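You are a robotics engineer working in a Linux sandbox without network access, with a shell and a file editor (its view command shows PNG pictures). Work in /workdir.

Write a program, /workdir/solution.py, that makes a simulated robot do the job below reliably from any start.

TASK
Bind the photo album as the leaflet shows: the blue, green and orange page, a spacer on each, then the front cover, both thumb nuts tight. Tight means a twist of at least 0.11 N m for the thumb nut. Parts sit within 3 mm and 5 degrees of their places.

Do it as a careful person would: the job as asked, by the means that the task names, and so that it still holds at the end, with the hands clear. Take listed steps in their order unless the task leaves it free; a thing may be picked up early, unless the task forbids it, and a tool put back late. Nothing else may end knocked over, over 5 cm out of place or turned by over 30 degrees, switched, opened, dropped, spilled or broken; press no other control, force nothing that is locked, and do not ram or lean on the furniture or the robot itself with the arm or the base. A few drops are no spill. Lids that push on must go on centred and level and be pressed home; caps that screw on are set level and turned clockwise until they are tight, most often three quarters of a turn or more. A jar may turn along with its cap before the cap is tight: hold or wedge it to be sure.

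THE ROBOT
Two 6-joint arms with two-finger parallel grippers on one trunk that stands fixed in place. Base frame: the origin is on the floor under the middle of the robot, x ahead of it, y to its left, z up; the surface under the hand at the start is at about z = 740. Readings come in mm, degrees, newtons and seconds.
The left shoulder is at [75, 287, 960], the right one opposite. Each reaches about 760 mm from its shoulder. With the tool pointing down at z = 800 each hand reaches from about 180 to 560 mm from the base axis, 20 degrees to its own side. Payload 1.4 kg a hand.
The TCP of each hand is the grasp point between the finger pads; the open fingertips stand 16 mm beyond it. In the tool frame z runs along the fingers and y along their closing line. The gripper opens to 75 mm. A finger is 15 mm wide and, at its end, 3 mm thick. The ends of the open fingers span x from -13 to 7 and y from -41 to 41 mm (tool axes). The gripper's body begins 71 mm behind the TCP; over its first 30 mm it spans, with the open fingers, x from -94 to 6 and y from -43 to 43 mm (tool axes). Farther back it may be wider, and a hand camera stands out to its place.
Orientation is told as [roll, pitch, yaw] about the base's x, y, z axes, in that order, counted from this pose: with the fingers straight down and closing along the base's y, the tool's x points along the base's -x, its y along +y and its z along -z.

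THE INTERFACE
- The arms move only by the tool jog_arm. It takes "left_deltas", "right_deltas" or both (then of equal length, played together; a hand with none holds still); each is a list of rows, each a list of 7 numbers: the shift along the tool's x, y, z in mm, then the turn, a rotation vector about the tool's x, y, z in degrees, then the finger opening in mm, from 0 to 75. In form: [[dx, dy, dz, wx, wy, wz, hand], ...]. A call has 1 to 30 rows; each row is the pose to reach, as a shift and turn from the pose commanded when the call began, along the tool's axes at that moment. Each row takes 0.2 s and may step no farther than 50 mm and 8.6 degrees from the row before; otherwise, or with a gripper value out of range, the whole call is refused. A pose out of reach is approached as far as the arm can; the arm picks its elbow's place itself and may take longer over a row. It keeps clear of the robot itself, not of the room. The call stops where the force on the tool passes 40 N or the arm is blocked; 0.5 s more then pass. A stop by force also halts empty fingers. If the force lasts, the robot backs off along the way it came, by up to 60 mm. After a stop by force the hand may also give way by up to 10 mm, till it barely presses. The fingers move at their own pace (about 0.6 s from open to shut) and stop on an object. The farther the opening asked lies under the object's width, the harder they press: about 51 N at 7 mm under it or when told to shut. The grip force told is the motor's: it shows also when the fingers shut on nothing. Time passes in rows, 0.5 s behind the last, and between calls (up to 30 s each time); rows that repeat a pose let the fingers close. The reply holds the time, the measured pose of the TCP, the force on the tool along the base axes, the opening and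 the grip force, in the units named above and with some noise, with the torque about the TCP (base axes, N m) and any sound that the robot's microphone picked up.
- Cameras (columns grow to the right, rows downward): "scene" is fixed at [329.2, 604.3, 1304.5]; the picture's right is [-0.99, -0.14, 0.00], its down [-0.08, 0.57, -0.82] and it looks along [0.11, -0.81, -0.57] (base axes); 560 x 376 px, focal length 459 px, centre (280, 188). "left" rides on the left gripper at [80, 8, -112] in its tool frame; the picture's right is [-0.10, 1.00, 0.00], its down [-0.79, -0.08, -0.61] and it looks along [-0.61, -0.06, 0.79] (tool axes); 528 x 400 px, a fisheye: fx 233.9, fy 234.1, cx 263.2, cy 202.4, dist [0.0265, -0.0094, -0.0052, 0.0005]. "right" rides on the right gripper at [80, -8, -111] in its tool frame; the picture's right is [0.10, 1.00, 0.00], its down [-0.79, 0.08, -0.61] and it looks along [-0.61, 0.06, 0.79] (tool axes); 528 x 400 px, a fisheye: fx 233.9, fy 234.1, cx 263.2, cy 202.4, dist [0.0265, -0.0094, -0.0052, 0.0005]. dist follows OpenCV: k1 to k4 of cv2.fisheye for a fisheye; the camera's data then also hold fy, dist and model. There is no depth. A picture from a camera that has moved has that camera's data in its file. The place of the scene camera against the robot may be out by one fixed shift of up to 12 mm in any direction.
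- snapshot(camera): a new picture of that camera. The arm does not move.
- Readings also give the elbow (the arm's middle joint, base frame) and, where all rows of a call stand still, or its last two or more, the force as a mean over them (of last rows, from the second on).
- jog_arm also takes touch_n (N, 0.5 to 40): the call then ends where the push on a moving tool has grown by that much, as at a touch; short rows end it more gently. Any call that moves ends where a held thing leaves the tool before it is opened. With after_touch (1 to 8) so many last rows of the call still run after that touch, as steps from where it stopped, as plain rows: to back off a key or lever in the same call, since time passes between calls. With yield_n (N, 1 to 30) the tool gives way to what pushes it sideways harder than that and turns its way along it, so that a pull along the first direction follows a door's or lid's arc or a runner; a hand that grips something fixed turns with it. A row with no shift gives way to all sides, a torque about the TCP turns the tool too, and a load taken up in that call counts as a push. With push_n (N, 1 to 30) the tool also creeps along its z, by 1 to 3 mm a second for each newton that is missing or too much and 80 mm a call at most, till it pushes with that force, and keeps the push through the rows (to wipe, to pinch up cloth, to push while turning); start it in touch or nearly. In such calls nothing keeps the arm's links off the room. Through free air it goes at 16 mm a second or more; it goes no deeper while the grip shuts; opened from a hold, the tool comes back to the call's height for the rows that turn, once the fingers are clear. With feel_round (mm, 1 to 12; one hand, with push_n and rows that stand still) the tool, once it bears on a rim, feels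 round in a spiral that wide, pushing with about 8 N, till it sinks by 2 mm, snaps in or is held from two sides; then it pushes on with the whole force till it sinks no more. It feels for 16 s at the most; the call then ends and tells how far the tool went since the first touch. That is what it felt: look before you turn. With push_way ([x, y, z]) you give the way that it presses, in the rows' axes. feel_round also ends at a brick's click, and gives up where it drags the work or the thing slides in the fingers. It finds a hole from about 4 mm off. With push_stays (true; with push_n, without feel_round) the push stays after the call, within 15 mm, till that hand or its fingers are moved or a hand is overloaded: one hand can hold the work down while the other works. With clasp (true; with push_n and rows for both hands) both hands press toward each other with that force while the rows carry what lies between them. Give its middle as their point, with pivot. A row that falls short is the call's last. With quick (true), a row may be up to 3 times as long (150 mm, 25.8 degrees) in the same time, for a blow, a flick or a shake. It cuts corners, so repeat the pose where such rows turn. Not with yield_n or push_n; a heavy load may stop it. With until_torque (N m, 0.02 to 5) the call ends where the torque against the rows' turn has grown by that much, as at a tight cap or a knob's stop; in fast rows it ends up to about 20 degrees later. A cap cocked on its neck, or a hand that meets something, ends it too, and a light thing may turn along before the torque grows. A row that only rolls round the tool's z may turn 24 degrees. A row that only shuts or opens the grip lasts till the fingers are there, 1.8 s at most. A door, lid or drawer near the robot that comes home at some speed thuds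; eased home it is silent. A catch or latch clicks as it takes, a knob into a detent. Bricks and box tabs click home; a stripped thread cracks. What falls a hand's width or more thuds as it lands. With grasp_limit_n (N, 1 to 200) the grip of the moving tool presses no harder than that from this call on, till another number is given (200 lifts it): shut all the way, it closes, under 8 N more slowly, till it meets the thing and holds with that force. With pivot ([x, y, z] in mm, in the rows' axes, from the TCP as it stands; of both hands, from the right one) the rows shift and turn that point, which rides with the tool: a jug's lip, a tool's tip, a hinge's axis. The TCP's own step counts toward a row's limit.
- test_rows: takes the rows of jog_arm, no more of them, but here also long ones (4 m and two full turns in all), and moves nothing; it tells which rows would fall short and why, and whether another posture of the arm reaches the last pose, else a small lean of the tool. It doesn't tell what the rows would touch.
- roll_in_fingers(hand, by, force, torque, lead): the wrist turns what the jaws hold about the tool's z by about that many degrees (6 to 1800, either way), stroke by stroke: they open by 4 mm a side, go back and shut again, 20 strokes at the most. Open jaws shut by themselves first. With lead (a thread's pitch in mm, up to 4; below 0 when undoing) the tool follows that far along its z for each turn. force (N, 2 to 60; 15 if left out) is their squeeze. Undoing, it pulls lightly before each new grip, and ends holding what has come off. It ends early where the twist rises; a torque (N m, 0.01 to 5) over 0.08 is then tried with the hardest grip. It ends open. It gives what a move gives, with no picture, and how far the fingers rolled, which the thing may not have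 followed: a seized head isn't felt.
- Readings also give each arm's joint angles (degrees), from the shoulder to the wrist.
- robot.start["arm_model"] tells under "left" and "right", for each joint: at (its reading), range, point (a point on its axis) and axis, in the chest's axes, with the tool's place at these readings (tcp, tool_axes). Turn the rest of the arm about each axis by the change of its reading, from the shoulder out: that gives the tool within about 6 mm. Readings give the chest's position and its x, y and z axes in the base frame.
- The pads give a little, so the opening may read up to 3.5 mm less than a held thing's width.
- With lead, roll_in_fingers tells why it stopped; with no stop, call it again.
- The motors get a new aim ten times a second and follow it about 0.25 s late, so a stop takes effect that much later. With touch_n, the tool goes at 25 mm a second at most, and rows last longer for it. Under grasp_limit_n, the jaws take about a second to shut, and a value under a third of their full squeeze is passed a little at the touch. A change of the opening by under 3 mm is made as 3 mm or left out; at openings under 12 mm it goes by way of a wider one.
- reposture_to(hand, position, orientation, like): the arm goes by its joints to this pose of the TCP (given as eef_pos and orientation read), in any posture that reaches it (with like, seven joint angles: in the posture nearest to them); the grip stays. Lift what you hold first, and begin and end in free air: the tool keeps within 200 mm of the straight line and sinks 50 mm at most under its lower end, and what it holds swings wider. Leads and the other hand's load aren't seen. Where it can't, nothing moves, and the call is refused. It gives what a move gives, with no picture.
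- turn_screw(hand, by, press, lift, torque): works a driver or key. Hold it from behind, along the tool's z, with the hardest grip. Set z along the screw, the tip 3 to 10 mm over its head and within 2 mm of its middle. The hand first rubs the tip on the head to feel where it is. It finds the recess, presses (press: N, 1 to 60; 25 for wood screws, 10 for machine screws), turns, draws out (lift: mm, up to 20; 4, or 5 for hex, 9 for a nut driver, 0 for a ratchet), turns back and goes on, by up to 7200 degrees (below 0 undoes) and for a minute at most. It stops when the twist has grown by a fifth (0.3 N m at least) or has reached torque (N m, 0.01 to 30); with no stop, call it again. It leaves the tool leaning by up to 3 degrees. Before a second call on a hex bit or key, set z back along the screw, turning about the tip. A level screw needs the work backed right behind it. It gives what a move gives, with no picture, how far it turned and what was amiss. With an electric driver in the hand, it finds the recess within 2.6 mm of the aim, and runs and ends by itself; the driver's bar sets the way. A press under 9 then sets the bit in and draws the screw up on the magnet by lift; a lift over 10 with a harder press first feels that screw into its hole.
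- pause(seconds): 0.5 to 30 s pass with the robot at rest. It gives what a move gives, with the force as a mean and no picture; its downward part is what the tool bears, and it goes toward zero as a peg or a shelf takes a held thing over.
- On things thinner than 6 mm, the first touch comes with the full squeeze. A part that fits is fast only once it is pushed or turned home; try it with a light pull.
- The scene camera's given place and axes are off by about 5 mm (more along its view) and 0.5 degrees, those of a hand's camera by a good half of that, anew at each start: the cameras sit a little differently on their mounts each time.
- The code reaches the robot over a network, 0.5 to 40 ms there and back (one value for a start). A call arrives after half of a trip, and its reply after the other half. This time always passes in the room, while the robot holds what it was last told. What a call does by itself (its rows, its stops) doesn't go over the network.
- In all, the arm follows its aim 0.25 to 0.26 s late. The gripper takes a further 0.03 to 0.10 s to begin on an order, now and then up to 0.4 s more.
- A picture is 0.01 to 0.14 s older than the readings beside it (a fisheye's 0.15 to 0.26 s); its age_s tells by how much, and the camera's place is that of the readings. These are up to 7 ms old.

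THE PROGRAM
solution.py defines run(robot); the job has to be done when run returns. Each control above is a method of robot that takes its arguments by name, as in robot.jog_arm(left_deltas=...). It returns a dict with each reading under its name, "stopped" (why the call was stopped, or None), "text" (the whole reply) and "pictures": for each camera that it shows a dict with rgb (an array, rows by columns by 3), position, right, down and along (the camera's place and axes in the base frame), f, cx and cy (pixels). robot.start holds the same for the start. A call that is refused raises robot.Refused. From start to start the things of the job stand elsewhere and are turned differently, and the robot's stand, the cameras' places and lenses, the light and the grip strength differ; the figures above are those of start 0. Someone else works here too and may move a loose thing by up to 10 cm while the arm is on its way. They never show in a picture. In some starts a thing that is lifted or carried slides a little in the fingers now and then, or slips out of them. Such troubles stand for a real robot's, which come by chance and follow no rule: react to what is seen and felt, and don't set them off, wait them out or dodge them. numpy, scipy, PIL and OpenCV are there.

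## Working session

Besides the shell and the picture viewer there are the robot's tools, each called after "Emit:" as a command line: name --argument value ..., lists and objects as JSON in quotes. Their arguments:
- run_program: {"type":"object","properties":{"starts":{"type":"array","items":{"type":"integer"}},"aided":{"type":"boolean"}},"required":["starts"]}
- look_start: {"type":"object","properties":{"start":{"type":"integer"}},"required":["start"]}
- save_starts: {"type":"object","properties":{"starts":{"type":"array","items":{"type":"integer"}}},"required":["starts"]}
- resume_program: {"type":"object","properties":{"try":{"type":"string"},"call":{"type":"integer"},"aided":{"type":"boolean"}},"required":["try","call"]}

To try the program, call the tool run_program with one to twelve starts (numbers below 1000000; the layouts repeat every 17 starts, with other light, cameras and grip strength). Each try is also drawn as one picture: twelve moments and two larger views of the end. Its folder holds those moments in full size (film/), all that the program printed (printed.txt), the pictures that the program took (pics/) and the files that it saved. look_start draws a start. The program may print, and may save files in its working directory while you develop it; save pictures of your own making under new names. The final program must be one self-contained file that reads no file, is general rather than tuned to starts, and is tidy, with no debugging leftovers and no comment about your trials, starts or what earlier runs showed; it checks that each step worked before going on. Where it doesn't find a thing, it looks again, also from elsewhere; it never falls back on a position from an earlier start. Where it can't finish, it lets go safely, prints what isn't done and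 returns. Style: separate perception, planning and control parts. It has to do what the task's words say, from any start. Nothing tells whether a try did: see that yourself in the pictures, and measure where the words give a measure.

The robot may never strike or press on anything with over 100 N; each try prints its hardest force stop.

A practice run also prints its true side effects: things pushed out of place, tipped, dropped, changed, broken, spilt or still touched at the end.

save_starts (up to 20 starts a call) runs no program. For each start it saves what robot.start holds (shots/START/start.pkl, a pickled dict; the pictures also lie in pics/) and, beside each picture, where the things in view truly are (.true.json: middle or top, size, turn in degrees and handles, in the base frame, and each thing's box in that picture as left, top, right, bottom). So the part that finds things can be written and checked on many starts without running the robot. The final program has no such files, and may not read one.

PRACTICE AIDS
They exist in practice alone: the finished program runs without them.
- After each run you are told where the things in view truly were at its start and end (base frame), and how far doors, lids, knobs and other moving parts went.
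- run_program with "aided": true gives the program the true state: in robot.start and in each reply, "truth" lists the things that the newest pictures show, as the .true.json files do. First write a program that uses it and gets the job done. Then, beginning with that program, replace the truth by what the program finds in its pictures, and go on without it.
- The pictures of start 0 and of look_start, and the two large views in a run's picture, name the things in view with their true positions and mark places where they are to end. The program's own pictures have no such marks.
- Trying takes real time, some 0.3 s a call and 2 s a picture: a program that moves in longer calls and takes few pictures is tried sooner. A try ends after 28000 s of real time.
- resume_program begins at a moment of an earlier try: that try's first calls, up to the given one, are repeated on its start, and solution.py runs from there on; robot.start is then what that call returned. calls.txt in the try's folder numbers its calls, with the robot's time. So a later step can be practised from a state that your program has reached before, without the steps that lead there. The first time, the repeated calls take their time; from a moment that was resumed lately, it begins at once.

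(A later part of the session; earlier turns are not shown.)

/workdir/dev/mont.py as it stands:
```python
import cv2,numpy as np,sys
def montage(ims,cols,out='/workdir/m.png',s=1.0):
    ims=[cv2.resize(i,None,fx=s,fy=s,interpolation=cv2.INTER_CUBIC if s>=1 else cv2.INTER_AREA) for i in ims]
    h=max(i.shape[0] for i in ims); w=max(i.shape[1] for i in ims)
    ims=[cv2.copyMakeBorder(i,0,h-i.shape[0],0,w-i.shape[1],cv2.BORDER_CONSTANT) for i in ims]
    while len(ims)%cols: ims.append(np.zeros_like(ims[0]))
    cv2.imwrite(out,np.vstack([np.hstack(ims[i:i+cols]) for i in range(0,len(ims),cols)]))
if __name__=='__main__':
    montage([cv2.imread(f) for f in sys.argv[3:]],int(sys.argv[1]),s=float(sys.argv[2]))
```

```bash
cd /workdir/dev; cat p5_plan.py p6_arm.py
```

```text
# ======================================================================
# Planning: grasps, carries, places to put things down, and views
# ======================================================================

FINGERTIP = 15.6
TRAVEL_Z = MAT_Z + POST_TOP + 47
FINGER_ROOM = 18.0
LEANS, TURNING_LEANS = (0, 7, 14, 21, 28, 35, -10), (0, 7, 14)

# For each kind: the handle's middle on the face that it stands on, its width, the yaws at which the
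# fingers can close on it, and the turns about the upright that make no difference to the part.
Handle = namedtuple('Handle', 'foot width yaws turns')
HANDLES = {
    'blue': Handle((-12, -4, 3), 26.0, range(0, 360, 15), (0,)),
    'green': Handle((-12, -4, 3), 24.5, range(0, 360, 90), (0,)),
    'orange': Handle((-12, -4, 3), 26.0, range(30, 360, 60), (0,)),
    'front': Handle((13, -8, 4), 38.0, (0, 180), (0,)),
    'spacer': Handle((0, 0, 0), 18.0, (0, 180), (0, 180)),
    'nut': Handle((0, 0, 1.5), 20.0, range(0, 360, 30), range(0, 360, 30)),
}

# An arm takes a part with a grasp and brings it to `end`, which is on the posts or on the way there.
Carry = namedtuple('Carry', 'cost arm grasp end')


def grasp_pose(kind, yaw, lean):
    """The tool's pose in a part's frame, with the fingertips just clear of the face under the handle."""
    rotation = tool_rotation(0, -lean, yaw)
    contact = np.array([1.3 + 0.1 * lean, 0, FINGERTIP])
    lowest = min((rotation @ ((x, 0, FINGERTIP) - contact))[2] for x in (-3.9, 6.8))
    return pose_of(rotation, np.add(HANDLES[kind].foot, (0, 0, 1.0 - lowest)) - rotation @ contact)


def raised(tool):
    return shifted(tool, z=max(0.0, TRAVEL_Z - tool[2, 3]))


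def hindered(relief, tool, opening):
    """Whether something stands where the fingers or the camera are to be."""
    side = opening / 2 + 4
    fingers = [(x, y, FINGERTIP - max(0, -4 - x)) for x in range(-16, 9, 3) for y in np.linspace(-side, side, 17)]
    camera = [(x, y, -85) for x in range(60, 106, 3) for y in range(-36, 37, 3)]
    points = apply(tool, fingers + camera)
    return np.any(relief.under(points) > points[:, 2] + 1.0)


def free_racks(relief, kind):
    """Poses at which a page or a cover can lie on a rack."""
    poses = [relief.board @ flat_pose(x, y, RACK_HEIGHT, yaw) for x, y in RACKS for yaw in range(0, 360, 30)]
    return [pose for pose in poses if kind not in ('nut', 'spacer')
            and relief.under(apply(pose, footprint(kind))).max() < pose[2, 3] + 0.5]


def free_mat(relief, kind):
    """Poses at which a part can lie on the bare mat, with room round it."""
    inner, outer = footprint(kind), footprint(kind, 16 if kind in ('nut', 'spacer') else 5)
    poses = [relief.board @ flat_pose(x, y, 0, yaw) for x in range(-115, 116, 15) for y in range(-280, 281, 15)
             for yaw in ((0,) if kind == 'nut' else (0, 90))]
    return [pose for pose in poses if relief.under(apply(pose, outer)).max() < MAT_Z + 0.5
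            and relief.under(apply(pose, inner)).min() > MAT_Z - 0.5]


def grasp_costs(arms, kind, pose, relief=None):
    """{(arm, yaw, lean): cost} of the grasps with which a part can be reached at this pose, and lifted."""
    costs = {}
    for yaw in HANDLES[kind].yaws:
        for lean in LEANS:
            tool = pose @ grasp_pose(kind, yaw, lean)
            extra = abs(heading_of(tool)) / 90 + (tilt_of(tool) / 20) ** 2
            if relief and hindered(relief, tool, HANDLES[kind].width + FINGER_ROOM):
                extra += 20 if hindered(relief, tool, HANDLES[kind].width + 6) else 4
            for arm in arms:
                strain = arm.bias.strain(tool)
                if strain < np.inf:
                    strain += arm.bias.strain(raised(tool))
                if strain < np.inf:
                    costs[arm, yaw, lean] = strain / 2 + extra
    return costs


def best_carry(kind, at_start, at_end, end):
    best = Carry(np.inf, None, None, None)
    for (arm, yaw, lean), cost in at_start.items():
        for twist in HANDLES[kind].turns:
            total = cost + at_end.get((arm, (yaw + twist) % 360, lean), np.inf)
            if total < best.cost:
                best = Carry(total, arm, grasp_pose(kind, yaw, lean), end @ flat_pose(0, 0, 0, twist))
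    return best


def plan_carry(arms, scene, name):
    """The next carry that brings a part towards its goal, and whether it ends there. Where no grasp of
    either hand suits both ends, the part is put down on the way, to be taken anew."""
    kind, start, goal = kind_of(name), scene.poses[name], scene.goal(name)
    relief = Relief(scene.without(name))
    at_start = grasp_costs(arms, kind, start, None if scene.on_posts(name) else relief)
    at_goal = {(arm, yaw, lean): cost + (max(0, lean - 14) / 5) ** 2
               for (arm, yaw, lean), cost in grasp_costs(arms, kind, goal).items()}
    if kind == 'nut':
        at_goal = {(arm, yaw, lean): cost for (arm, yaw, lean), cost in at_goal.items() if lean in TURNING_LEANS
                   and all((arm, (yaw - turned) % 360, lean) in at_goal for turned in (30, 60, 90))}
    best, direct = best_carry(kind, at_start, at_goal, goal), True
    detour = 4.0
    if best.cost > detour + min(at_start.values(), default=0) + min(at_goal.values(), default=0):
        on_mat = sorted(free_mat(relief, kind),
                        key=lambda pose: max(np.linalg.norm((pose[:3, 3] - arm.chain.points[0])[:2]) for arm in arms))
        for place in free_racks(relief, kind) + on_mat[:24:3]:
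            at_place = grasp_costs(arms, kind, place)
            first, second = best_carry(kind, at_start, at_place, place), best_carry(kind, at_place, at_goal, goal)
            if first.cost + second.cost + detour < best.cost:
                best, direct = first._replace(cost=first.cost + second.cost + detour), False
    if best.arm is None:
        raise Trouble(f'no hand can bring {name} to its place')
    return best, direct


def nearest_rest(arm, scene):
    """The nearest free place at which an arm can put down what it holds."""
    here, kind = scene.poses[scene.held], kind_of(scene.held)
    relief = Relief(scene.without(scene.held))
    places = [place @ flat_pose(0, 0, 0, twist) for place in free_racks(relief, kind) + free_mat(relief, kind)
              for twist in HANDLES[kind].turns]
    for place in sorted(places, key=lambda place: np.linalg.norm(difference(place, here))):
        tool = place @ inverse(scene.in_hand)
        if arm.bias.strain(tool) + arm.bias.strain(raised(tool)) < 8:
            return place
    raise Trouble(f'there is no place to put down {scene.held}')


def beside_posts(scene, pose, tool):
    """A pose near one over the posts at which the held part does not hide their tips from the camera."""
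    if kind_of(scene.held) == 'nut':
        return shifted(pose, *turn([0, 0, heading_of(tool)]) @ (17, 0, 0))
    return shifted(pose, *scene.poses['back'][:3, :3] @ (0, -30, 0))


class Turning:
    """How a hand turns a nut: strokes from the `first` heading to the `last`, with the fingertips clear of the cover."""

    def __init__(self, arm, seat, lean, first=0.0, last=0.0):
        self.arm, self.seat, self.lean, self.first, self.last = arm, seat, lean, first, last

    def tool(self, heading):
        return flat_pose(*self.seat[:2, 3], self.seat[2, 3] + 2.0, heading) @ grasp_pose('nut', 0, self.lean)

    def arc(self, start, end, pace):
        return [self.tool(heading) for heading in np.linspace(start, end, int(abs(end - start) / pace) + 2)[1:]]


def plan_turning(arms, seat):
    headings, options = np.arange(-165, 166, 15), []
    for arm in arms:
        for lean in TURNING_LEANS:
            tools = [Turning(arm, seat, lean).tool(heading) for heading in headings]
            strains = np.array([arm.bias.strain(tool) + arm.bias.strain(raised(tool)) for tool in tools]) / 2
            options += [(strains[k:k + count].max() + (lean / 7) ** 2 - count,
                         Turning(arm, seat, lean, headings[k + count - 1], headings[k]))
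                        for count in range(7, 14) for k in range(len(headings) - count + 1)]
    cost, turning = min(options, key=lambda option: option[0])
    if cost == np.inf:
        raise Trouble('no hand can turn the nut')
    return turning


def plan_view(arms, point, height):
    """An arm and a tool pose `height` above the mat, from which the camera looks past the fingertips at a point."""
    options = []
    for arm in arms:
        for yaw in range(-60, 61, 20):
            for lean in (0, 12, 24, -12, -24):
                rotation = tool_rotation(0, -lean, yaw)
                sight = rotation @ -arm.gripper.mount[:3, 3]
                tool = pose_of(rotation, (point[0], point[1], MAT_Z) + sight * height / sight[2])
                options.append((arm.bias.strain(tool) + abs(yaw) / 60 + (lean / 14) ** 2, arm, tool))
    cost, arm, tool = min(options, key=lambda option: option[0])
    if cost == np.inf:
        raise Trouble(f'no camera can be aimed at {np.round(point[:2])}')
    return arm, tool


def search_points(scene, name):
    """Where to look for a part, with the fingertips a little beyond it: where it was last seen, round that, and then all over the board."""
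    last = scene.poses[name][:3, 3]
    near = [last + step for step in ((60, 0, 0), (40, 90, 0), (40, -90, 0), (-20, 0, 0))]
    return near + list(apply(scene.poses['board'], [(x, y, 0) for y in (0, -260, 260) for x in (-40, 120)]))


# ======================================================================
# Control: one arm
# ======================================================================

class Arm:
    """Moves an arm to true poses. Its joints stick, so exact poses are come at with a run-up from one side."""
    LAG = np.array([0.11, 0.45, 0.3, 0.35, 0.32, 0.19])
    RUN_UP = np.array([0.8, 1.6, 1.6, 1.6, 1.2, 1.0])
    TOUCH = 4.5  # N

    def __init__(self, robot, side):
        self.robot, self.side = robot, side
        chest = pose_of(np.array(robot.start['chest axes']).T, robot.start['chest position'])
        self.chain = Chain(robot.start['arm_model'][side], chest)
        self.bias = Bias(self.chain)
        self.note(robot.start)
        self.aim, self.grip, self.sense, self.sag = self.joints, 75.0, np.ones(6), np.zeros(6)
        self.parked = False
        camera = Picture(robot.start['pictures'][side]).told_pose
        self.gripper = Gripper(inverse(self.chain.forward(self.joints)) @ camera)

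    def note(self, reply):
        told = pose_of(tool_rotation(*reply[f'{self.side}_orientation']), reply[f'{self.side}_eef_pos'])
        rounded = np.array(reply[f'{self.side}_joint angles'])[self.chain.used]
        exact = self.chain.solve(told, rounded)
        self.joints = rounded if exact is None else exact
        self.opening = reply[f'{self.side}_opening']
        self.force = np.array(reply[f'{self.side}_wrist_force'])
        self.twist = reply[f'{self.side}_ft_torque'][2]

    @property
    def pose(self):
        return self.bias.true_pose(self.joints)

    @property
    def camera(self):
        return self.pose @ self.gripper.mount

    def picture(self):
        picture = Picture(self.robot.snapshot(camera=self.side)['pictures'][self.side])
        trace('snapshot', self, None)  # dev
        self.gripper.mask(picture, self.opening)
        return picture

    def joints_for(self, pose):
        """The joint angles to command for a pose, with allowance for how the arm has lately sagged."""
        joints = self.bias.joints_for(pose, self.chain.zero)
        if joints is None or np.any(joints < self.chain.low) or np.any(joints > self.chain.high):
            raise Trouble(f'the {self.side} arm does not reach {np.round(pose[:3, 3])}')
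        return joints - self.sag

    def send(self, aims, expected=None, **options):
        """Plays one row for each set of joint angles. Gives True if the `expected` stop came."""
        self.parked = False
        for first in range(0, len(aims), 30):
            command = inverse(self.chain.forward(self.aim))
            steps = [command @ self.chain.forward(aim) for aim in aims[first:first + 30]]
            rows = [[*map(float, np.r_[step[:3, 3], rotvec_of(step)]), float(self.grip)] for step in steps]
            try:
                reply = self.robot.jog_arm(**{f'{self.side}_deltas': rows}, **options)
            except self.robot.Refused as refusal:
                raise Trouble(f'the {self.side} arm refused a move: {refusal}')
            self.note(reply)
            stop = reply['stopped'] or ('fell short of a pose' if 'out of reach' in reply['text'] else None)
            self.aim = self.joints if stop else aims[first + len(rows) - 1]
            trace('jog', self, reply, rows=len(rows))  # dev
            if stop and expected and expected in stop:
                return True
            if stop:
                raise Trouble(f'the {self.side} arm {stop}')
        return False

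    def line(self, start, end, pace):
        """Joint angles, row by row, that take the TCP straight from one posture to another at `pace` mm a row."""
        poses = [self.chain.forward(joints) for joints in np.linspace(start, end, 5)]
        way = (poses[-1] - poses[0])[:3, 3]
        angle = sum(np.linalg.norm(difference(b, a)[3:]) for a, b in zip(poses, poses[1:]))
        count = int(np.ceil(max(np.linalg.norm(way) / pace, angle / 5.5, np.abs(end - start).max() / 5, 1)))
        shares = np.arange(1, count) / count
        if pace > 10:
            shares = (shares + 0.5 - 0.5 * np.cos(np.pi * shares)) / 2
        aims = []
        for share in shares:
            between = start + share * (end - start)
            aim = self.chain.solve(pose_of(self.chain.forward(between)[:3, :3], poses[0][:3, 3] + share * way), between)
            aims.append(between if aim is None else aim)
        return aims + [end]

    def aims_for(self, poses):
        """Joint angles to command for a row of poses, each a little beyond by what the joint will lag."""
        aims, last = [], self.aim
        for pose in poses:
            joints = self.joints_for(pose)
            aims.append(joints + self.LAG * np.tanh((joints - last) / 0.5))
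            last = joints
        return aims

    def go(self, legs):
        """Goes through (joint angles, pace) legs and comes to rest."""
        aims = [self.aim]
        for aim, pace in legs:
            aims += self.line(aims[-1], aim, pace)
        self.send(aims[1:] + aims[-1:])

    def move(self, *poses, pace=28.0):
        self.go([(aim, pace) for aim in self.aims_for(poses)])

    def settle(self, pose, via=()):
        """Comes down on a pose in free air so that each joint's friction acts the same way every time."""
        joints = self.joints_for(pose)
        rise = self.joints_for(shifted(pose, z=8)) - joints
        self.sense = np.r_[1, np.sign(rise[1:4]), 1, 1]
        aim = joints - self.LAG * self.sense
        above = aim + rise + self.RUN_UP * self.sense
        self.go([(on_way, 28.0) for on_way in self.aims_for(via)] + [(above, 20.0)] * 3 + [(aim, 2.5)])
        if self.force[2] > self.TOUCH:
            self.sag = np.zeros(6)
            raise Trouble(f'the {self.side} hand has come down on something')
        drift = self.joints - joints - self.sag
        self.sag = np.clip(self.sag + drift * (0.4 if np.abs(drift).max() < 0.6 else 0.8), -1.2, 1.2)
        say('    settled', drift, 'sag', self.sag, self.force)  # dev

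    def sink(self, pose, pace=2.0):
        """Goes on downward after settle()."""
        self.go([(self.joints_for(pose) - self.LAG * self.sense, pace)])

    def set_grip(self, opening):
        self.grip = opening
        self.send([self.aim] * 2)

    def swing(self, poses, grip, **options):
        """Sets the grip, then goes quickly through poses that are a row apart."""
        self.grip = grip
        return self.send([self.aim] + self.aims_for(poses), quick=True, **options)

    def rise(self):
        here = self.pose
        if here[2, 3] < TRAVEL_Z - 3:
            self.move(shifted(here, z=min(15, TRAVEL_Z - here[2, 3])), raised(here), pace=10)

    def park(self):
        if not self.parked:
            outward = 1 if self.side == 'left' else -1
            self.move(raised(self.pose), pose_of(tool_rotation(0, 0, 20 * outward), (270, 400 * outward, 960)))
            self.parked = True
```

```bash
cd /workdir/dev; cat p7_job.py trace.py
```

```text
# ======================================================================
# Control: the job
# ======================================================================

class Job:
    ATTEMPTS = 10
    ATTEMPTS = 6  # dev
    VIEW_HEIGHT = 170.0
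    TWIST = 0.2  # N m; well over what counts as tight, since the reading is coarse

    def __init__(self, robot):
        self.robot = robot
        self.arms = [Arm(robot, 'left'), Arm(robot, 'right')]
        self.scene = Scene()
        self.turned = {'nut1': 0.0, 'nut2': 0.0}

    # ---- the order of work

    def steps(self):
        """(what is to be done, the method that tries it once and tells whether it is done, its subject)"""
        steps = [('find the kit', self.find_kit, None)]
        steps += [(f'calibrate the {arm.side} hand', self.calibrate, arm) for arm in self.arms]
        for name in ALBUM:
            steps.append((f'put on {name}', self.put_on, name))
            if kind_of(name) == 'nut':
                steps.append((f'tighten {name}', self.tighten, name))
        return steps + [('try nut1 once more', self.tighten, 'nut1')]

    def run(self, steps):
        while steps and self.persist(*steps[0]):
            steps.pop(0)
            checkpoint(self, len(steps))  # dev
        for arm in sorted(self.arms, key=lambda arm: arm is not self.arm):
            try:
                arm.park()
            except Trouble as trouble:
                print(f'Could not park: {trouble}')
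        print('Not done: ' + ', '.join(step[0] for step in steps) if steps else 'The album is bound.')

    def persist(self, what, method, subject):
        for _ in range(self.ATTEMPTS):
            say('=====', what)  # dev
            try:
                if method(subject):
                    return True
            except Trouble as trouble:
                print(f'Trying to {what}: {trouble}')
                self.let_go()
        return False

    def let_go(self):
        """Frees the working hand and lifts it clear; a part in mid-air is put down first."""
        arm, scene = self.arm, self.scene
        try:
            arm.set_grip(arm.grip)
            scene.follow(arm)
            if scene.held and arm.opening > 6 and not scene.on_posts(scene.held):
                arm.rise()
                self.put_down(nearest_rest(arm, scene), guided=False)
        except Trouble as trouble:
            print(f'Putting down: {trouble}')
        if scene.held:
            scene.follow(arm)
            scene.unsure.add(scene.held)
            scene.held = None
        try:
            arm.set_grip(min(75.0, max(arm.grip, arm.opening + 12)))
            arm.rise()
        except Trouble as trouble:
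            print(f'Letting go: {trouble}')

    # ---- looking

    def use(self, arm):
        for other in self.arms:
            if other is not arm:
                other.park()
        self.arm = arm
        return arm

    def view(self, arms, point, height):
        arm, tool = plan_view(arms, point, height)
        self.use(arm).grip = 75.0
        arm.move(raised(arm.pose), raised(tool), tool)

    def look(self, name=None, spread=LYING, posts=False):
        """Takes a picture, which has to bear out the part named and any large one that is held."""
        scene = self.scene
        if scene.held and self.arm.opening < 6:
            raise Trouble(f'{scene.held} has left the fingers')
        spreads = {} if name is None else {name: spread}
        needed = [*spreads] + ([scene.held] if scene.held and kind_of(scene.held) != 'nut' else [])
        if posts:
            spreads['back'] = BETWEEN_BLOCKS
            needed += [] if scene.stacked else ['back']
        for missing in scene.update(self.arm.picture(), self.arm, spreads, needed).intersection(needed):
            scene.unsure.add(missing)
            raise Trouble(f'{missing} is not where it should be')

    def find_kit(self, _):
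        """Places the board by the pictures of the start, or else by new ones."""
        boards = {}
        for arm in self.arms:
            picture = Picture(self.robot.start['pictures'][arm.side])
            arm.gripper.mask(picture, arm.opening, margin=8)
            board = find_board(picture, picture.told_pose, self.scene.layout())
            if board is not None:
                boards[arm] = board
        if not boards:
            return self.find_board()
        mean = np.mean([(*board[:2, 3], MAT_Z, yaw_of(board)) for board in boards.values()], axis=0)
        self.scene.place_board(flat_pose(*mean))
        for arm, board in boards.items():
            arm.bias.learn(arm.joints, flat_pose(*mean) @ inverse(board) @ arm.camera, arm.gripper.mount)
        return True

    def find_board(self):
        for point in ((430, 0), (400, -160), (400, 160), (520, 0)):
            self.view(self.arms, point, 220.0)
            board = find_board(self.arm.picture(), self.arm.camera, self.scene.layout())
            if board is not None:
                self.scene.place_board(board)
                self.scene.unsure = set(self.scene.poses) - {'board', *self.scene.stacked}
                return True
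        raise Trouble('the board is not in view')

    def calibrate(self, arm):
        """Surveys the kit with a hand's camera, and measures how that camera sits by the fingers in its pictures."""
        scene = self.scene
        self.make_sure('board')
        self.view([arm], scene.poses['back'][:3, 3] + (50, 0, 0), self.VIEW_HEIGHT)
        scene.unsure &= scene.update(arm.picture(), arm, dict.fromkeys(scene.unsure, LYING), sought=True)
        self.view([arm], scene.poses['back'][:3, 3], 75.0)
        views = []
        for opening in (75.0, 40.0, 20.0):
            arm.set_grip(opening)
            views.append((arm.picture(), arm.opening))
        share = arm.gripper.calibrate(views)
        say('calibration', share, difference(arm.gripper.mount, arm.gripper.told_mount))  # dev
        if share < 0.4:
            arm.gripper.mount = arm.gripper.told_mount
            raise Trouble('the fingers do not show clearly')
        self.look()
        return True

    def make_sure(self, name):
        """Seeks a thing from several sides, unless its place is known."""
        scene = self.scene
        if name not in scene.unsure:
            return
        if name == 'board':
            self.find_board()
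            return
        for point in search_points(scene, name):
            try:
                self.view(self.arms, point, self.VIEW_HEIGHT - 30)
            except Trouble as trouble:
                print(f'Looking for {name}: {trouble}')
                continue
            picture = self.arm.picture()
            scene.update(picture, self.arm, {})
            if scene.seek(picture, self.arm.camera, name):
                return
        raise Trouble(f'{name} is nowhere in view')

    # ---- moving the parts

    def put_on(self, name):
        scene = self.scene
        for thing in ('board', 'back', name):
            self.make_sure(thing)
        if not scene.in_place(name):
            carry, direct = plan_carry(self.arms, scene, name)
            say('carry', carry.arm.side, carry.cost, 'direct' if direct else 'relay', carry.end[:3, 3], yaw_of(carry.end), 'lean', tilt_of(carry.grasp), 'heading', heading_of(scene.poses[name] @ carry.grasp), heading_of(carry.end @ carry.grasp))  # dev
            self.use(carry.arm)
            self.take(name, carry.grasp)
            if not direct:
                self.put_down(carry.end)
                return False
            self.thread(inverse(scene.goal(name)) @ carry.end)
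        if scene.in_place(name) and kind_of(name) != 'nut':
            scene.stacked.append(name)
        return scene.in_place(name)

    def reach_for(self, name, tool):
        """Brings the open fingers round a part, by sight: first to above the pose that `tool` gives, then down."""
        arm, spread = self.arm, self.scene.spread_at_rest(name)
        via = [raised(arm.pose), raised(tool())]
        for above, tolerance in ((25.0, 4.5), (0.0, 1.5)):
            for _ in range(4):
                arm.settle(shifted(tool(), z=above), via)
                self.look(name, spread)
                via, miss = (), difference(arm.pose, shifted(tool(), z=above))
                say('grasp miss', miss)  # dev
                if np.abs(miss[:3]).max() < tolerance:
                    break
            else:
                raise Trouble(f'the fingers do not get round {name}')

    def take(self, name, grasp):
        arm, scene, kind = self.arm, self.scene, kind_of(name)
        width = HANDLES[kind].width
        cramped = hindered(Relief(scene.without(name)), scene.poses[name] @ grasp, width + FINGER_ROOM)
        arm.grip = width + (8.0 if cramped and not scene.on_posts(name) else FINGER_ROOM)
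        self.reach_for(name, lambda: scene.poses[name] @ grasp)
        arm.set_grip(0.0)
        say('closed', arm.opening)  # dev
        if not width - 5 < arm.opening < width + 1.5:
            scene.unsure.add(name)
            raise Trouble(f'the grip on {name} is {arm.opening:.0f} mm wide')
        self.look(None if kind == 'nut' else name, scene.spread_at_rest(name))
        scene.hold(name, arm)

    def holding(self, pose):
        """The tool's pose that brings the held part to a pose."""
        return pose @ inverse(self.scene.in_hand)

    def bring_over(self, pose):
        """Carries the held part, level and high over all else, and comes down to a pose in free air."""
        arm, scene, tool = self.arm, self.scene, self.holding(pose)
        arm.rise()
        scene.follow(arm)
        here = scene.poses[scene.held]
        level = raised(self.holding(flat_pose(*here[:3, 3], yaw_of(here))))
        start = level if tilt_of(here) > 8 and arm.bias.strain(level) < np.inf else raised(arm.pose)
        arm.settle(tool, via=[start, raised(tool)])

    def release(self, pose, spread):
        """Opens the fingers, lifts the hand, and looks whether the part lies at the pose."""
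        arm, scene, name = self.arm, self.scene, self.scene.held
        arm.set_grip(HANDLES[kind_of(name)].width + 14)
        scene.held, scene.poses[name] = None, pose
        arm.rise()
        self.look(name, spread, posts=spread is THREADED)

    def put_down(self, place, guided=True):
        self.bring_over(shifted(place, z=8))
        if guided:
            self.look()
        self.arm.sink(self.holding(shifted(place, z=-1)))
        self.release(place, LYING)

    def thread(self, way_round):
        """Puts the held part on the posts, slides it home and lets go; a nut gets its first quarter turn."""
        arm, scene, name = self.arm, self.scene, self.scene.held

        def target(height):
            return shifted(scene.goal(name) @ way_round, z=height)

        if not scene.on_posts(name):
            self.start_on_posts(target, POST_TOP - ALBUM[name][2])
        if kind_of(name) == 'nut':
            arm.move(*[self.holding(target(3.0) @ flat_pose(0, 0, 0, -turned)) for turned in range(15, 91, 15)])
            self.turned[name] = 0.0
            self.release(target(4.0), THREADED)
        else:
            self.slide_down(target)
            self.release(target(0.0), THREADED)
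        say('placed', hole_misses(kind_of(name), scene.poses[name], scene.goal(name)).ravel())  # dev

    def start_on_posts(self, target, tips):
        """Sets the held part's holes over the posts' tips by sight, and lowers it on to them."""
        arm, scene, name = self.arm, self.scene, self.scene.held
        for reach in (2.5, 3.0, 3.5):
            self.bring_over(beside_posts(scene, target(tips + 10), self.holding(target(0))))
            self.look(posts=True)
            for _ in range(4):
                arm.settle(self.holding(target(tips + 3)))
                self.look()
                misses = hole_misses(kind_of(name), scene.poses[name], target(tips))
                say('holes', misses.ravel(), 'slid', difference(scene.in_hand, scene.as_gripped))  # dev
                if np.linalg.norm(misses[:, :2], axis=1).max() < 0.8:
                    break
            if kind_of(name) == 'nut' and scene.slid:
                raise Trouble(f'{name} has slid in the fingers')
            arm.sink(self.holding(target(tips - 5)), pace=1.0)
            self.look()
            say('in', hole_misses(kind_of(name), scene.poses[name], target(tips)).ravel())  # dev
            if not scene.on_posts(name):
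                self.wiggle(target(tips - 4), reach)
                self.look()
                say('in after wiggle', hole_misses(kind_of(name), scene.poses[name], target(tips)).ravel())  # dev
            if scene.on_posts(name):
                return
        raise Trouble(f'{name} does not go on')

    def slide_down(self, target):
        """Lowers the held part along the posts in short steps, and works it loose where it catches."""
        arm, scene, name = self.arm, self.scene, self.scene.held
        catches = 0
        while scene.height(name) > 1.2:
            wanted = max(-1.5, scene.height(name) - 12)
            arm.sink(self.holding(target(wanted)))
            scene.follow(arm)
            if wanted < 0 or scene.height(name) > wanted + 3.5:
                self.look()
            say('down', wanted, hole_misses(kind_of(name), scene.poses[name], target(0)).ravel(), arm.force)  # dev
            if scene.height(name) > max(1.2, wanted + 3.5):
                catches += 1
                if catches > 5:
                    raise Trouble(f'{name} sticks on the posts')
                self.wiggle(target(max(-2.0, scene.height(name) - 4)), 2.5 + 0.5 * catches)
                self.look()
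                say('CAUGHT', catches, hole_misses(kind_of(name), scene.poses[name], target(0)).ravel())  # dev

    def wiggle(self, pose, reach):
        """Moves the held part to and fro about a pose that lies a little deeper than it has got."""
        phases = np.linspace(0, 4 * np.pi, 25)
        steps = [(reach * np.sin(a), reach * np.sin(1.5 * a), 0, 0, 0, 0.4 * reach * np.sin(2.5 * a)) for a in phases]
        self.arm.send(self.arm.aims_for([self.holding(nudged(pose, np.array(step))) for step in steps]))

    # ---- tightening

    def tighten(self, name):
        scene = self.scene
        for thing in ('board', 'back', name):
            self.make_sure(thing)
        if not scene.on_posts(name):
            self.put_on(name)
            return False
        turning = plan_turning(self.arms, scene.goal(name))
        say('turning', turning.arm.side, turning.lean, turning.first, turning.last)  # dev
        arm = self.use(turning.arm)
        arm.grip = HANDLES['nut'].width + FINGER_ROOM
        self.reach_for(name, lambda: turning.tool(turning.first))
        tight = self.screw(name, turning)
        arm.set_grip(HANDLES['nut'].width + 12)
        arm.rise()
        scene.poses[name] = shifted(scene.goal(name), z=max(0.0, 1 - self.turned[name] / NUT_RUN) * 4)
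        self.look(name, THREADED)
        say('nut', tight, self.turned[name], hole_misses('nut', scene.poses[name], scene.goal(name)).ravel())  # dev
        return tight and (scene.height(name) < 2.0 or self.turned[name] > 0.8 * NUT_RUN)

    def screw(self, name, turning):
        """Runs a nut down with quick strokes, and pulls it up slowly once it resists; tells if it got tight."""
        arm, width = self.arm, HANDLES['nut'].width
        resists = True
        for _ in range(40):
            if not resists:
                stroke = turning.arc(turning.first, turning.last, 18)
                resists = arm.swing(stroke, 0.0, expected='torque', until_torque=0.12)
                say('stroke', resists, heading_of(arm.pose), arm.opening, arm.twist, truth_of('nut'))  # dev
            elif self.pull_up(turning):
                return True
            else:
                resists = False
            self.turned[name] += turning.first - heading_of(arm.pose)
            if not width - 5 < arm.opening < width + 1.5:
                raise Trouble('the fingers have lost the nut')
            arm.swing(turning.arc(heading_of(arm.pose), turning.first, 22), width + 10)
        return False

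    def pull_up(self, turning):
        """Turns a nut in small steps till the twist, less that of the empty hand, is enough or shows it loose."""
        arm, idle, twists = self.arm, [], []
        for heading in (turning.first - 6, turning.first - 12):
            arm.move(turning.tool(heading))
            idle.append(arm.twist)
        arm.set_grip(0.0)
        for heading in np.arange(turning.first - 20, turning.last, -8):
            arm.move(turning.tool(heading))
            twists.append(arm.twist - np.mean(idle))
            if len(twists) > 1 and min(twists[-2:]) > self.TWIST - 0.04 and np.mean(twists[-2:]) > self.TWIST:
                say('tight', np.array(idle), np.array(twists))  # dev
                return True
            if len(twists) > 4 and np.mean(twists[-3:]) < 0.06:
                break
        say('loose', np.array(idle), np.array(twists))  # dev
        return False


def run(robot):
    job = Job(robot)
    job.run(job.steps())
import pickle, time, traceback
LOG = []
CALLS = [0]
CLOCK = [0.0]
TRUTH = [[]]
def trace(tag, arm, reply, **more):
    if tag in ('jog', 'snapshot'):
        CALLS[0] += 1
    entry = dict(tag=tag, call=CALLS[0], **more)
    if arm is not None:
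        entry.update(side=arm.side, joints=arm.joints, aim=arm.aim, pose=arm.pose, opening=arm.opening, mount=arm.gripper.mount)
    if reply is not None:
        entry['reply'] = {k: v for k, v in reply.items() if k not in ('pictures',)}
        CLOCK[0] = reply.get('t', 0); TRUTH[0] = reply.get('truth', [])
        if reply.get('stopped'): say('STOP', reply['stopped'], arm.pose[:3, 3])
        for line in reply.get('text', '').split('\n'):
            if 'sound' in line.lower() or 'heard' in line.lower(): say('SOUND', line)
    LOG.append(entry)
def truth_of(word):
    return [(t['centre'], t['yaw'], t['tilt']) for t in TRUTH[0] if word in t['name'] and t['centre'][2] > 770]
_print = print
DETAIL = []
def print(*a):
    _print(f'[{CALLS[0]} {CLOCK[0]:.0f}s]', *a)
    DETAIL.append(' '.join(map(str, (f'[{CALLS[0]} {CLOCK[0]:.0f}s] PRINT', *a))))
def say(*a):
    with np.printoptions(precision=2, suppress=True, linewidth=300):
        DETAIL.append(' '.join(map(str, [f'[{CALLS[0]} {CLOCK[0]:.0f}s]', *[round(float(x), 2) if isinstance(x, (float, np.floating)) else x for x in a]])))
    with open('detail.txt', 'a') as f:
        f.write('\n'.join(DETAIL) + '\n'); DETAIL.clear()
def report_look(scene, arm, fit, spreads, needed, unseen, count, support):
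    shown = list(spreads)
    stats = {n: np.r_[fit.support(n), fit.resemblance(n)] for n in spreads}
    words = ['  look', arm.side[0], 'cam', difference(fit.camera, fit.start['camera']).round(1), 'room', count, support]
    for n in shown: words += ['|', n, difference(fit.poses[n], fit.start[n]).round(1), stats[n], 'UNSEEN' if n in unseen else '']
    say(*words)
    trace('look', arm, None, poses=dict(fit.poses), before=dict(fit.start), camera=fit.camera, held=scene.held, stats=stats, needed=needed, room=(count, support))
CANDS = []
def note_candidate(name, fit, spread, score, strange):
    pose = fit.poses[name]; stats = np.r_[fit.support(name), fit.resemblance(name), strange]
    CANDS.append((name, pose, stats, spread is THREADED, fit.start[name]))
    if score > 1.7 and not QUIET[0]: say('  candidate', name, pose[:3, 3], yaw_of(pose), tilt_of(pose), stats)
QUIET = [False]
def dump():
    say('end')
    pickle.dump(LOG, open('log.pkl', 'wb'))
def checkpoint(job, left):
    state = dict(calls=CALLS[0], left=left, scene=vars(job.scene), active=job.arms.index(job.arm), turned=job.turned,
                 arms=[{**{k: v for k, v in vars(a).items() if k != 'robot'}, 'chain': vars(a.chain), 'bias': {k: v for k, v in vars(a.bias).items() if k != 'chain'}, 'gripper': vars(a.gripper)} for a in job.arms])
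    pickle.dump(state, open(f'state{CALLS[0]}.pkl', 'wb'))
    say('checkpoint')
def restore(robot, path):
    state = pickle.load(open(path, 'rb'))
    job = Job.__new__(Job); job.robot = robot; job.scene = Scene(); vars(job.scene).update(state['scene']); job.arms = []
    for s in state['arms']:
        a = Arm.__new__(Arm); a.robot = robot
        a.chain = Chain.__new__(Chain); vars(a.chain).update(s.pop('chain'))
        a.bias = Bias(a.chain); vars(a.bias).update(s.pop('bias'))
        a.gripper = Gripper(None); vars(a.gripper).update(s.pop('gripper'))
        vars(a).update(s); job.arms.append(a)
    job.arm = job.arms[state['active']]; job.turned = state['turned']
    CALLS[0] = state['calls']
    return job, job.steps()[-state['left']:]
```

```bash
cd /workdir; ls runs | tail -30; cat dev/ana.py dev/load.py dev/see.py dev/t20.py
```

```text
015_start177
015_start178
015_start179
015_start181
015_start182
015_start184
015_start186
016_start1
017_start0
017_start102
017_start105
017_start109
017_start110
017_start19
017_start2
017_start36
018_start173
018_start178
018_start179
018_start181
018_start184
018_start186
019_start102
019_start105
019_start170
019_start174
019_start175
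019_start176
019_start177
019_start182
from load import *
from see import pics,data
def truth_at(L,i):
    for e in L[i::-1]:
        if 'reply' in e and 'truth' in e['reply']: return e['reply']['truth']
def true_pose(t):
    h=t['size'][2]
    return flat_pose(t['centre'][0],t['centre'][1],t['foot_top_z'][0],t['yaw']+90)
WORD={'blue':'page','green':'page','orange':'page','front':'front','spacer':'spacer','nut':'nut','back':'back','board':'board'}
def errors(L,i,name):
    e=L[i]; T=truth_at(L,i); b=[t for t in T if 'board' in t['name']]
    if not b: return None
    B=true_pose(b[0]); B[2,3]=749
    est=B@inverse(e['poses']['board'])@e['poses'][name]
    c=[true_pose(t) for t in T if WORD[kind_of(name)] in t['name']]
    if not c: return None
    c=min(c,key=lambda p:np.linalg.norm((p-est)[:3,3]))
    return difference(est,c)
def refit(L,P,call,levels=Fit.FINE,which=-1):
    e=[e for e in L if e['tag']=='look' and e['call']==call][which]
    pic=Picture(data(P[call])); Gripper(e['mount']).mask(pic,e['opening'])
    spread={'camera':CAMERA_NEAR}
    if e['held']: spread[e['held']]=spread_for(e['held'],GRIPPED)
    return e,pic,Fit(pic,e['camera'],e['poses'],spread,levels,held=e['held'])
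def show(run,calls,cols=2,s=2,crop=None):
    L,P=pics(run); ims=[]
    for c in calls:
        e,pic,f=refit(L,P,c); im=overlay(f,s)
        if crop: im=im[crop[1]*s:crop[3]*s,crop[0]*s:crop[2]*s].copy()
        cv2.putText(im,str(c),(5,15),0,0.5,(0,255,255),1); ims.append(im)
    montage(ims,cols)
import glob,sys,types
sys.path.insert(0,'/workdir/dev')
src=''.join(open(f).read() for f in sorted(glob.glob('/workdir/dev/p[0-9]_*.py')))
open('/workdir/dev/lib.py','w').write(src+'\n\n'+open('/workdir/dev/trace.py').read())
from lib import *
from mont import montage
import pickle,time
np.set_printoptions(precision=2,suppress=True,linewidth=170)
def overlay(fit,s=2):
    im=cv2.resize(fit.picture.rgb[...,::-1].astype(np.uint8),None,fx=s,fy=s,interpolation=cv2.INTER_CUBIC)
    h=cv2.resize(fit.picture.hidden,None,fx=s,fy=s,interpolation=cv2.INTER_NEAREST)
    cs,_=cv2.findContours(h,cv2.RETR_LIST,cv2.CHAIN_APPROX_NONE); cv2.drawContours(im,cs,-1,(255,255,0),1)
    for u,m in zip(fit.edges.pixels,fit.miss):
        c=(0,255,0) if abs(m)<0.5 else (0,255,255) if abs(m)<1 else (0,0,255)
        cv2.circle(im,tuple(np.round(((u+.5)*s-.5)*16).astype(int)),16,c,-1,cv2.LINE_AA,4)
    return im
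def crude_mask(pic,op=75):
    d=(75-op)*0.78
    cv2.fillPoly(pic.hidden,[np.array([(90+d,275),(192+d,160),(214+d,160),(214+d,270),(312-d,275),(312-d,160),(336-d,160),(430-d,275),(440,400),(90,400)]).astype(np.int32)],1)
def ortho(pic,cam,pose,x0,x1,y0,y1,z,res):
    X,Y=np.meshgrid(np.arange(x1,x0,-res),np.arange(y1,y0,-res),indexing='ij')
    u=pic.project(apply(inverse(cam)@pose,np.stack([X,Y,X*0+z],-1))).astype(np.float32)
    return cv2.remap(pic.rgb[...,::-1].astype(np.uint8),u[...,0],u[...,1],cv2.INTER_CUBIC)
def ticks(im,x0,x1,y0,y1,res,every=10):
    im=im.copy()
    for x in np.arange(np.ceil(x0/every)*every,x1,every):
        for y in np.arange(np.ceil(y0/every)*every,y1,every):
            cv2.drawMarker(im,(round((y1-y)/res),round((x1-x)/res)),(255,0,255) if x==0 or y==0 else (255,255,0),cv2.MARKER_CROSS,4)
    return im
# see.py RUN cols scale call call ...   (pictures by my call numbers)
import sys,glob,pickle,json,cv2,numpy as np
sys.path.insert(0,'/workdir/dev')
from mont import montage
def pics(run):
    run=glob.glob(f'/workdir/runs/{run}*')[0] if not run.startswith('/') else run
    L=pickle.load(open(run+'/log.pkl','rb'))
    files=[f for f in sorted(glob.glob(run+'/pics/*.png'),key=lambda f:int(f.split('/')[-1].split('_')[0]))]
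    calls=[e['call'] for e in L if e['tag']=='snapshot']
    return L,dict(zip(calls,files[len(files)-len(calls):]))
def data(f):
    d=json.load(open(f[:-4]+'.json')); d['rgb']=cv2.imread(f)[...,::-1]; return d
if __name__=='__main__':
    L,P=pics(sys.argv[1]); ims=[]
    for c in sys.argv[4:]:
        im=cv2.imread(P[int(c)])[20:330,50:480].copy(); cv2.putText(im,c,(5,15),0,0.5,(0,255,255),1); ims.append(im)
    montage(ims,int(sys.argv[2]),s=float(sys.argv[3]))
from load import *
import json,types
for s in map(int,sys.argv[1:]):
    robot=types.SimpleNamespace(start=pickle.load(open(f'/workdir/shots/{s}/start.pkl','rb')))
    T=[t for f in glob.glob(f'/workdir/shots/{s}/pics/*.true.json') for t in (lambda d:d.get('things',d.get('truth')))(json.load(open(f)))]
    job=Job(robot); sc=job.scene
    b=[t for t in T if 'board' in t['name']][0]['centre']; sc.place_board(flat_pose(b[0],b[1],749))
    f=[t for t in T if 'front' in t['name']][0]; sc.poses['front']=flat_pose(*f['centre'][:2],756,f['yaw']+90)
    out=[]; t0=time.time()
    for a in job.arms:
        for off,h in((50,170),(0,75)):
            _,v=plan_view([a],sc.poses['back'][:3,3]+(off,0,0),h); out.append(f'v{heading_of(v):.0f}/{tilt_of(v):.0f}/{a.bias.strain(v):.1f}')
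    for n in ALBUM:
        for k in range(3):
            c,d=plan_carry(job.arms,sc,n)
            out.append(f'{n[:2]}{n[-1] if n[-1] in "123" else ""}:{c.arm.side[0]}{c.cost:.1f}/L{tilt_of(c.grasp):.0f}/{heading_of(sc.poses[n]@c.grasp):.0f}>{heading_of(c.end@c.grasp):.0f}'+('' if d else f'>>{apply(inverse(sc.poses["board"]),c.end[:3,3])[:2].round()}{yaw_of(c.end):.0f}'))
            sc.poses[n]=c.end
            if d: break
        if 'nut' in n:
            t=plan_turning(job.arms,sc.goal(n)); out.append(f'T{t.arm.side[0]}L{t.lean}:{t.first}..{t.last}')
    print(s,b[:2],f'{time.time()-t0:.0f}s',' '.join(out))
```

```bash
cd /workdir; grep -n "PRINT\|DROPPED\|found\|carry" runs/019_start102/detail.txt | cut -c1-230 | head -50
```

```text
15:[22 29s] carry right 5.21 direct [423.25 -73.61 753.  ] 0.43 lean 21.0 heading 0.56 0.43
48:[47 86s] carry right 0.39 direct [423.49  -9.31 756.  ] 0.26 lean 7.0 heading 0.2 0.26
57:[55 104s] DROPPED spacer1 [424.62 -36.19 826.48]
58:[57 106s] PRINT Trying to put on spacer1: dropped on purpose
91:[62 111s] found spacer1 [423.41 -37.16 755.44] -0.02 0.55 moved [ -1.04  -1.34 -71.05  -0.31   1.42   0.09]
92:[62 111s] carry right 0.4 direct [423.49  -9.31 756.  ] 0.26 lean 7.0 heading -0.02 0.26
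105:[71 142s] PRINT Trying to put on spacer1: the right hand has come down on something
107:[74 148s] carry right 0.42 direct [423.49  -9.31 756.  ] 0.26 lean 7.0 heading -0.34 0.26
120:[83 169s] PRINT Trying to put on spacer1: the right hand has come down on something
122:[86 173s] carry right 0.42 direct [423.49  -9.31 756.  ] 0.26 lean 7.0 heading -0.45 0.26
132:[93 190s] PRINT Trying to put on spacer1: the right hand has come down on something
134:[96 195s] carry right 0.43 direct [423.49  -9.31 756.  ] 0.26 lean 7.0 heading -0.36 0.26
147:[105 216s] PRINT Trying to put on spacer1: the right hand has come down on something
149:[108 222s] carry right 0.42 direct [423.49  -9.31 756.  ] 0.26 lean 7.0 heading -0.32 0.26
157:[113 235s] PRINT Trying to put on spacer1: the right hand has come down on something
158:[117 244s] PRINT Not done: put on spacer1, put on green, put on spacer2, put on orange, put on spacer3, put on front, put on nut1, tighten nut1, put on nut2, tighten nut2, try nut1 once more
```

```bash
cd /workdir; grep -n "=====\|PRINT" runs/019_start105/detail.txt | cut -c1-200 | tail -22; echo; awk '/put on nut2/{f=1} f' runs/019_start105/detail.txt | grep -v "  look" | cut -c1-220 | head -30
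```

```text
256:[201 403s] ===== put on spacer3
300:[217 446s] ===== put on spacer3
326:[241 494s] ===== put on front
358:[254 538s] PRINT Trying to put on front: dropped on purpose
359:[256 540s] ===== put on front
403:[281 602s] ===== put on nut1
417:[294 632s] PRINT Trying to put on nut1: dropped on purpose
418:[297 636s] ===== put on nut1
466:[328 706s] ===== tighten nut1
492:[375 816s] ===== put on nut2
520:[386 850s] PRINT Trying to put on nut2: the fingers do not get round nut2
521:[389 854s] ===== put on nut2
535:[397 876s] PRINT Trying to put on nut2: the fingers do not get round nut2
536:[400 880s] ===== put on nut2
550:[408 902s] PRINT Trying to put on nut2: the fingers do not get round nut2
551:[411 906s] ===== put on nut2
577:[427 944s] PRINT Trying to put on nut2: the fingers do not get round nut2
578:[430 949s] ===== put on nut2
592:[438 970s] PRINT Trying to put on nut2: the fingers do not get round nut2
593:[441 975s] ===== put on nut2
607:[450 1000s] PRINT Trying to put on nut2: the right hand has come down on something
608:[454 1009s] PRINT Not done: put on nut2, tighten nut2, try nut1 once more

[375 816s] ===== put on nut2
[378 823s]   candidate nut2 [ 465.12 -192.85  749.  ] 1.08 0.0 [50.    0.74  0.97  0.94  0.94]
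[378 823s]   candidate nut2 [ 465.12 -192.85  749.  ] 1.08 0.0 [50.    0.74  0.97  0.94  0.94]
[378 823s]   candidate nut2 [ 465.09 -192.88  749.  ] 1.08 0.0 [48.    0.75  0.97  0.94  0.94]
[378 823s]   candidate nut2 [ 465.1  -192.9   749.01] 1.08 0.04 [48.    0.75  0.97  0.94  0.94]
[378 823s]   candidate nut2 [ 442.27 -199.49  787.  ] 1.08 0.0 [49.    0.39  0.95  0.72  0.68]
[378 823s]   candidate nut2 [ 465.11 -192.86  749.  ] 1.08 0.0 [49.    0.74  0.97  0.94  0.94]
[378 823s]   candidate nut2 [ 636.83 -149.89  748.5 ] 1.08 10.01 [13.    0.59  0.97  0.88  0.39]
[378 823s]   candidate nut2 [ 638.07 -149.91  749.  ] 1.08 0.0 [13.    0.54  0.97  0.88  0.39]
[378 823s]   candidate nut2 [ 593.78 -163.47  787.  ] 1.08 0.0 [12.    0.58  0.97  0.88  0.41]
[378 823s]   candidate nut2 [ 476.92 -243.6   740.  ] 1.08 0.0 [50.    0.25  0.98  0.78  0.94]
[378 823s]   candidate nut2 [ 454.22 -239.14  787.  ] 1.08 0.0 [49.    0.2   0.98  0.84  0.76]
[378 823s]   candidate nut2 [ 474.74 -242.76  744.  ] 1.08 25.2 [49.    0.19  0.98  0.78  0.98]
[378 823s] found nut2 [ 465.09 -192.88  749.  ] 1.08 0.0 moved [14.72 17.2  -0.   -0.    0.   -0.  ]
[378 823s] carry right 4.69 relay [377.16 -41.43 749.  ] 1.08 lean 0.0 heading 1.08 1.08
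[379 838s]     settled [-0.58 -0.12  1.6  -0.79  0.27 -0.34] sag [-0.26 -0.8   1.2  -1.11  0.29  0.09] [-0.6 -0.5 -0.2]
[380 838s] grasp miss [-4.51 -6.66 -5.28 -0.5   0.62 -0.23]
[381 842s]     settled [-0.09 -0.12  1.39 -0.43  0.41 -0.15] sag [-0.34 -0.9   1.2  -1.2   0.61 -0.04] [-0.1  0.5  0.9]
[382 842s] grasp miss [-5.35 -3.13 -4.   -0.63  0.74  0.08]
[383 846s]     settled [-0.01  0.55  0.74  0.16 -0.12 -0.29] sag [-0.34 -0.46  1.2  -1.07  0.52 -0.26] [-0.5 -0.6  0.2]
[384 846s] grasp miss [-6.2  -1.73 -5.85 -0.22  1.29  0.2 ]
[385 850s]     settled [ 0.08 -0.39  1.15 -0.26 -0.    0.2 ] sag [-0.28 -0.77  1.2  -1.2   0.52 -0.11] [-0.7  0.5  1.4]
[386 850s] grasp miss [-5.03 -0.43 -1.46 -0.14  0.64 -0.07]
[386 850s] PRINT Trying to put on nut2: the fingers do not get round nut2
[389 854s] ===== put on nut2
[389 854s] carry right 4.69 relay [377.16 -41.43 749.  ] 1.08 lean 0.0 heading 1.08 1.08
[390 863s]     settled [-0.05  0.09  1.09 -0.2   0.    0.12] sag [-0.32 -0.7   1.2  -1.2   0.52 -0.01] [-1.6  0.6  0.7]
[391 863s] grasp miss [-5.77 -1.47 -4.27 -0.16  0.91 -0.14]
[392 867s]     settled [0.12 0.08 0.69 0.22 0.23 0.06] sag [-0.22 -0.63  1.2  -1.02  0.7   0.04] [ 0.1 -0.3  0.4]
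[393 867s] grasp miss [-4.96 -0.91 -2.52 -0.53  0.92  0.1 ]
```

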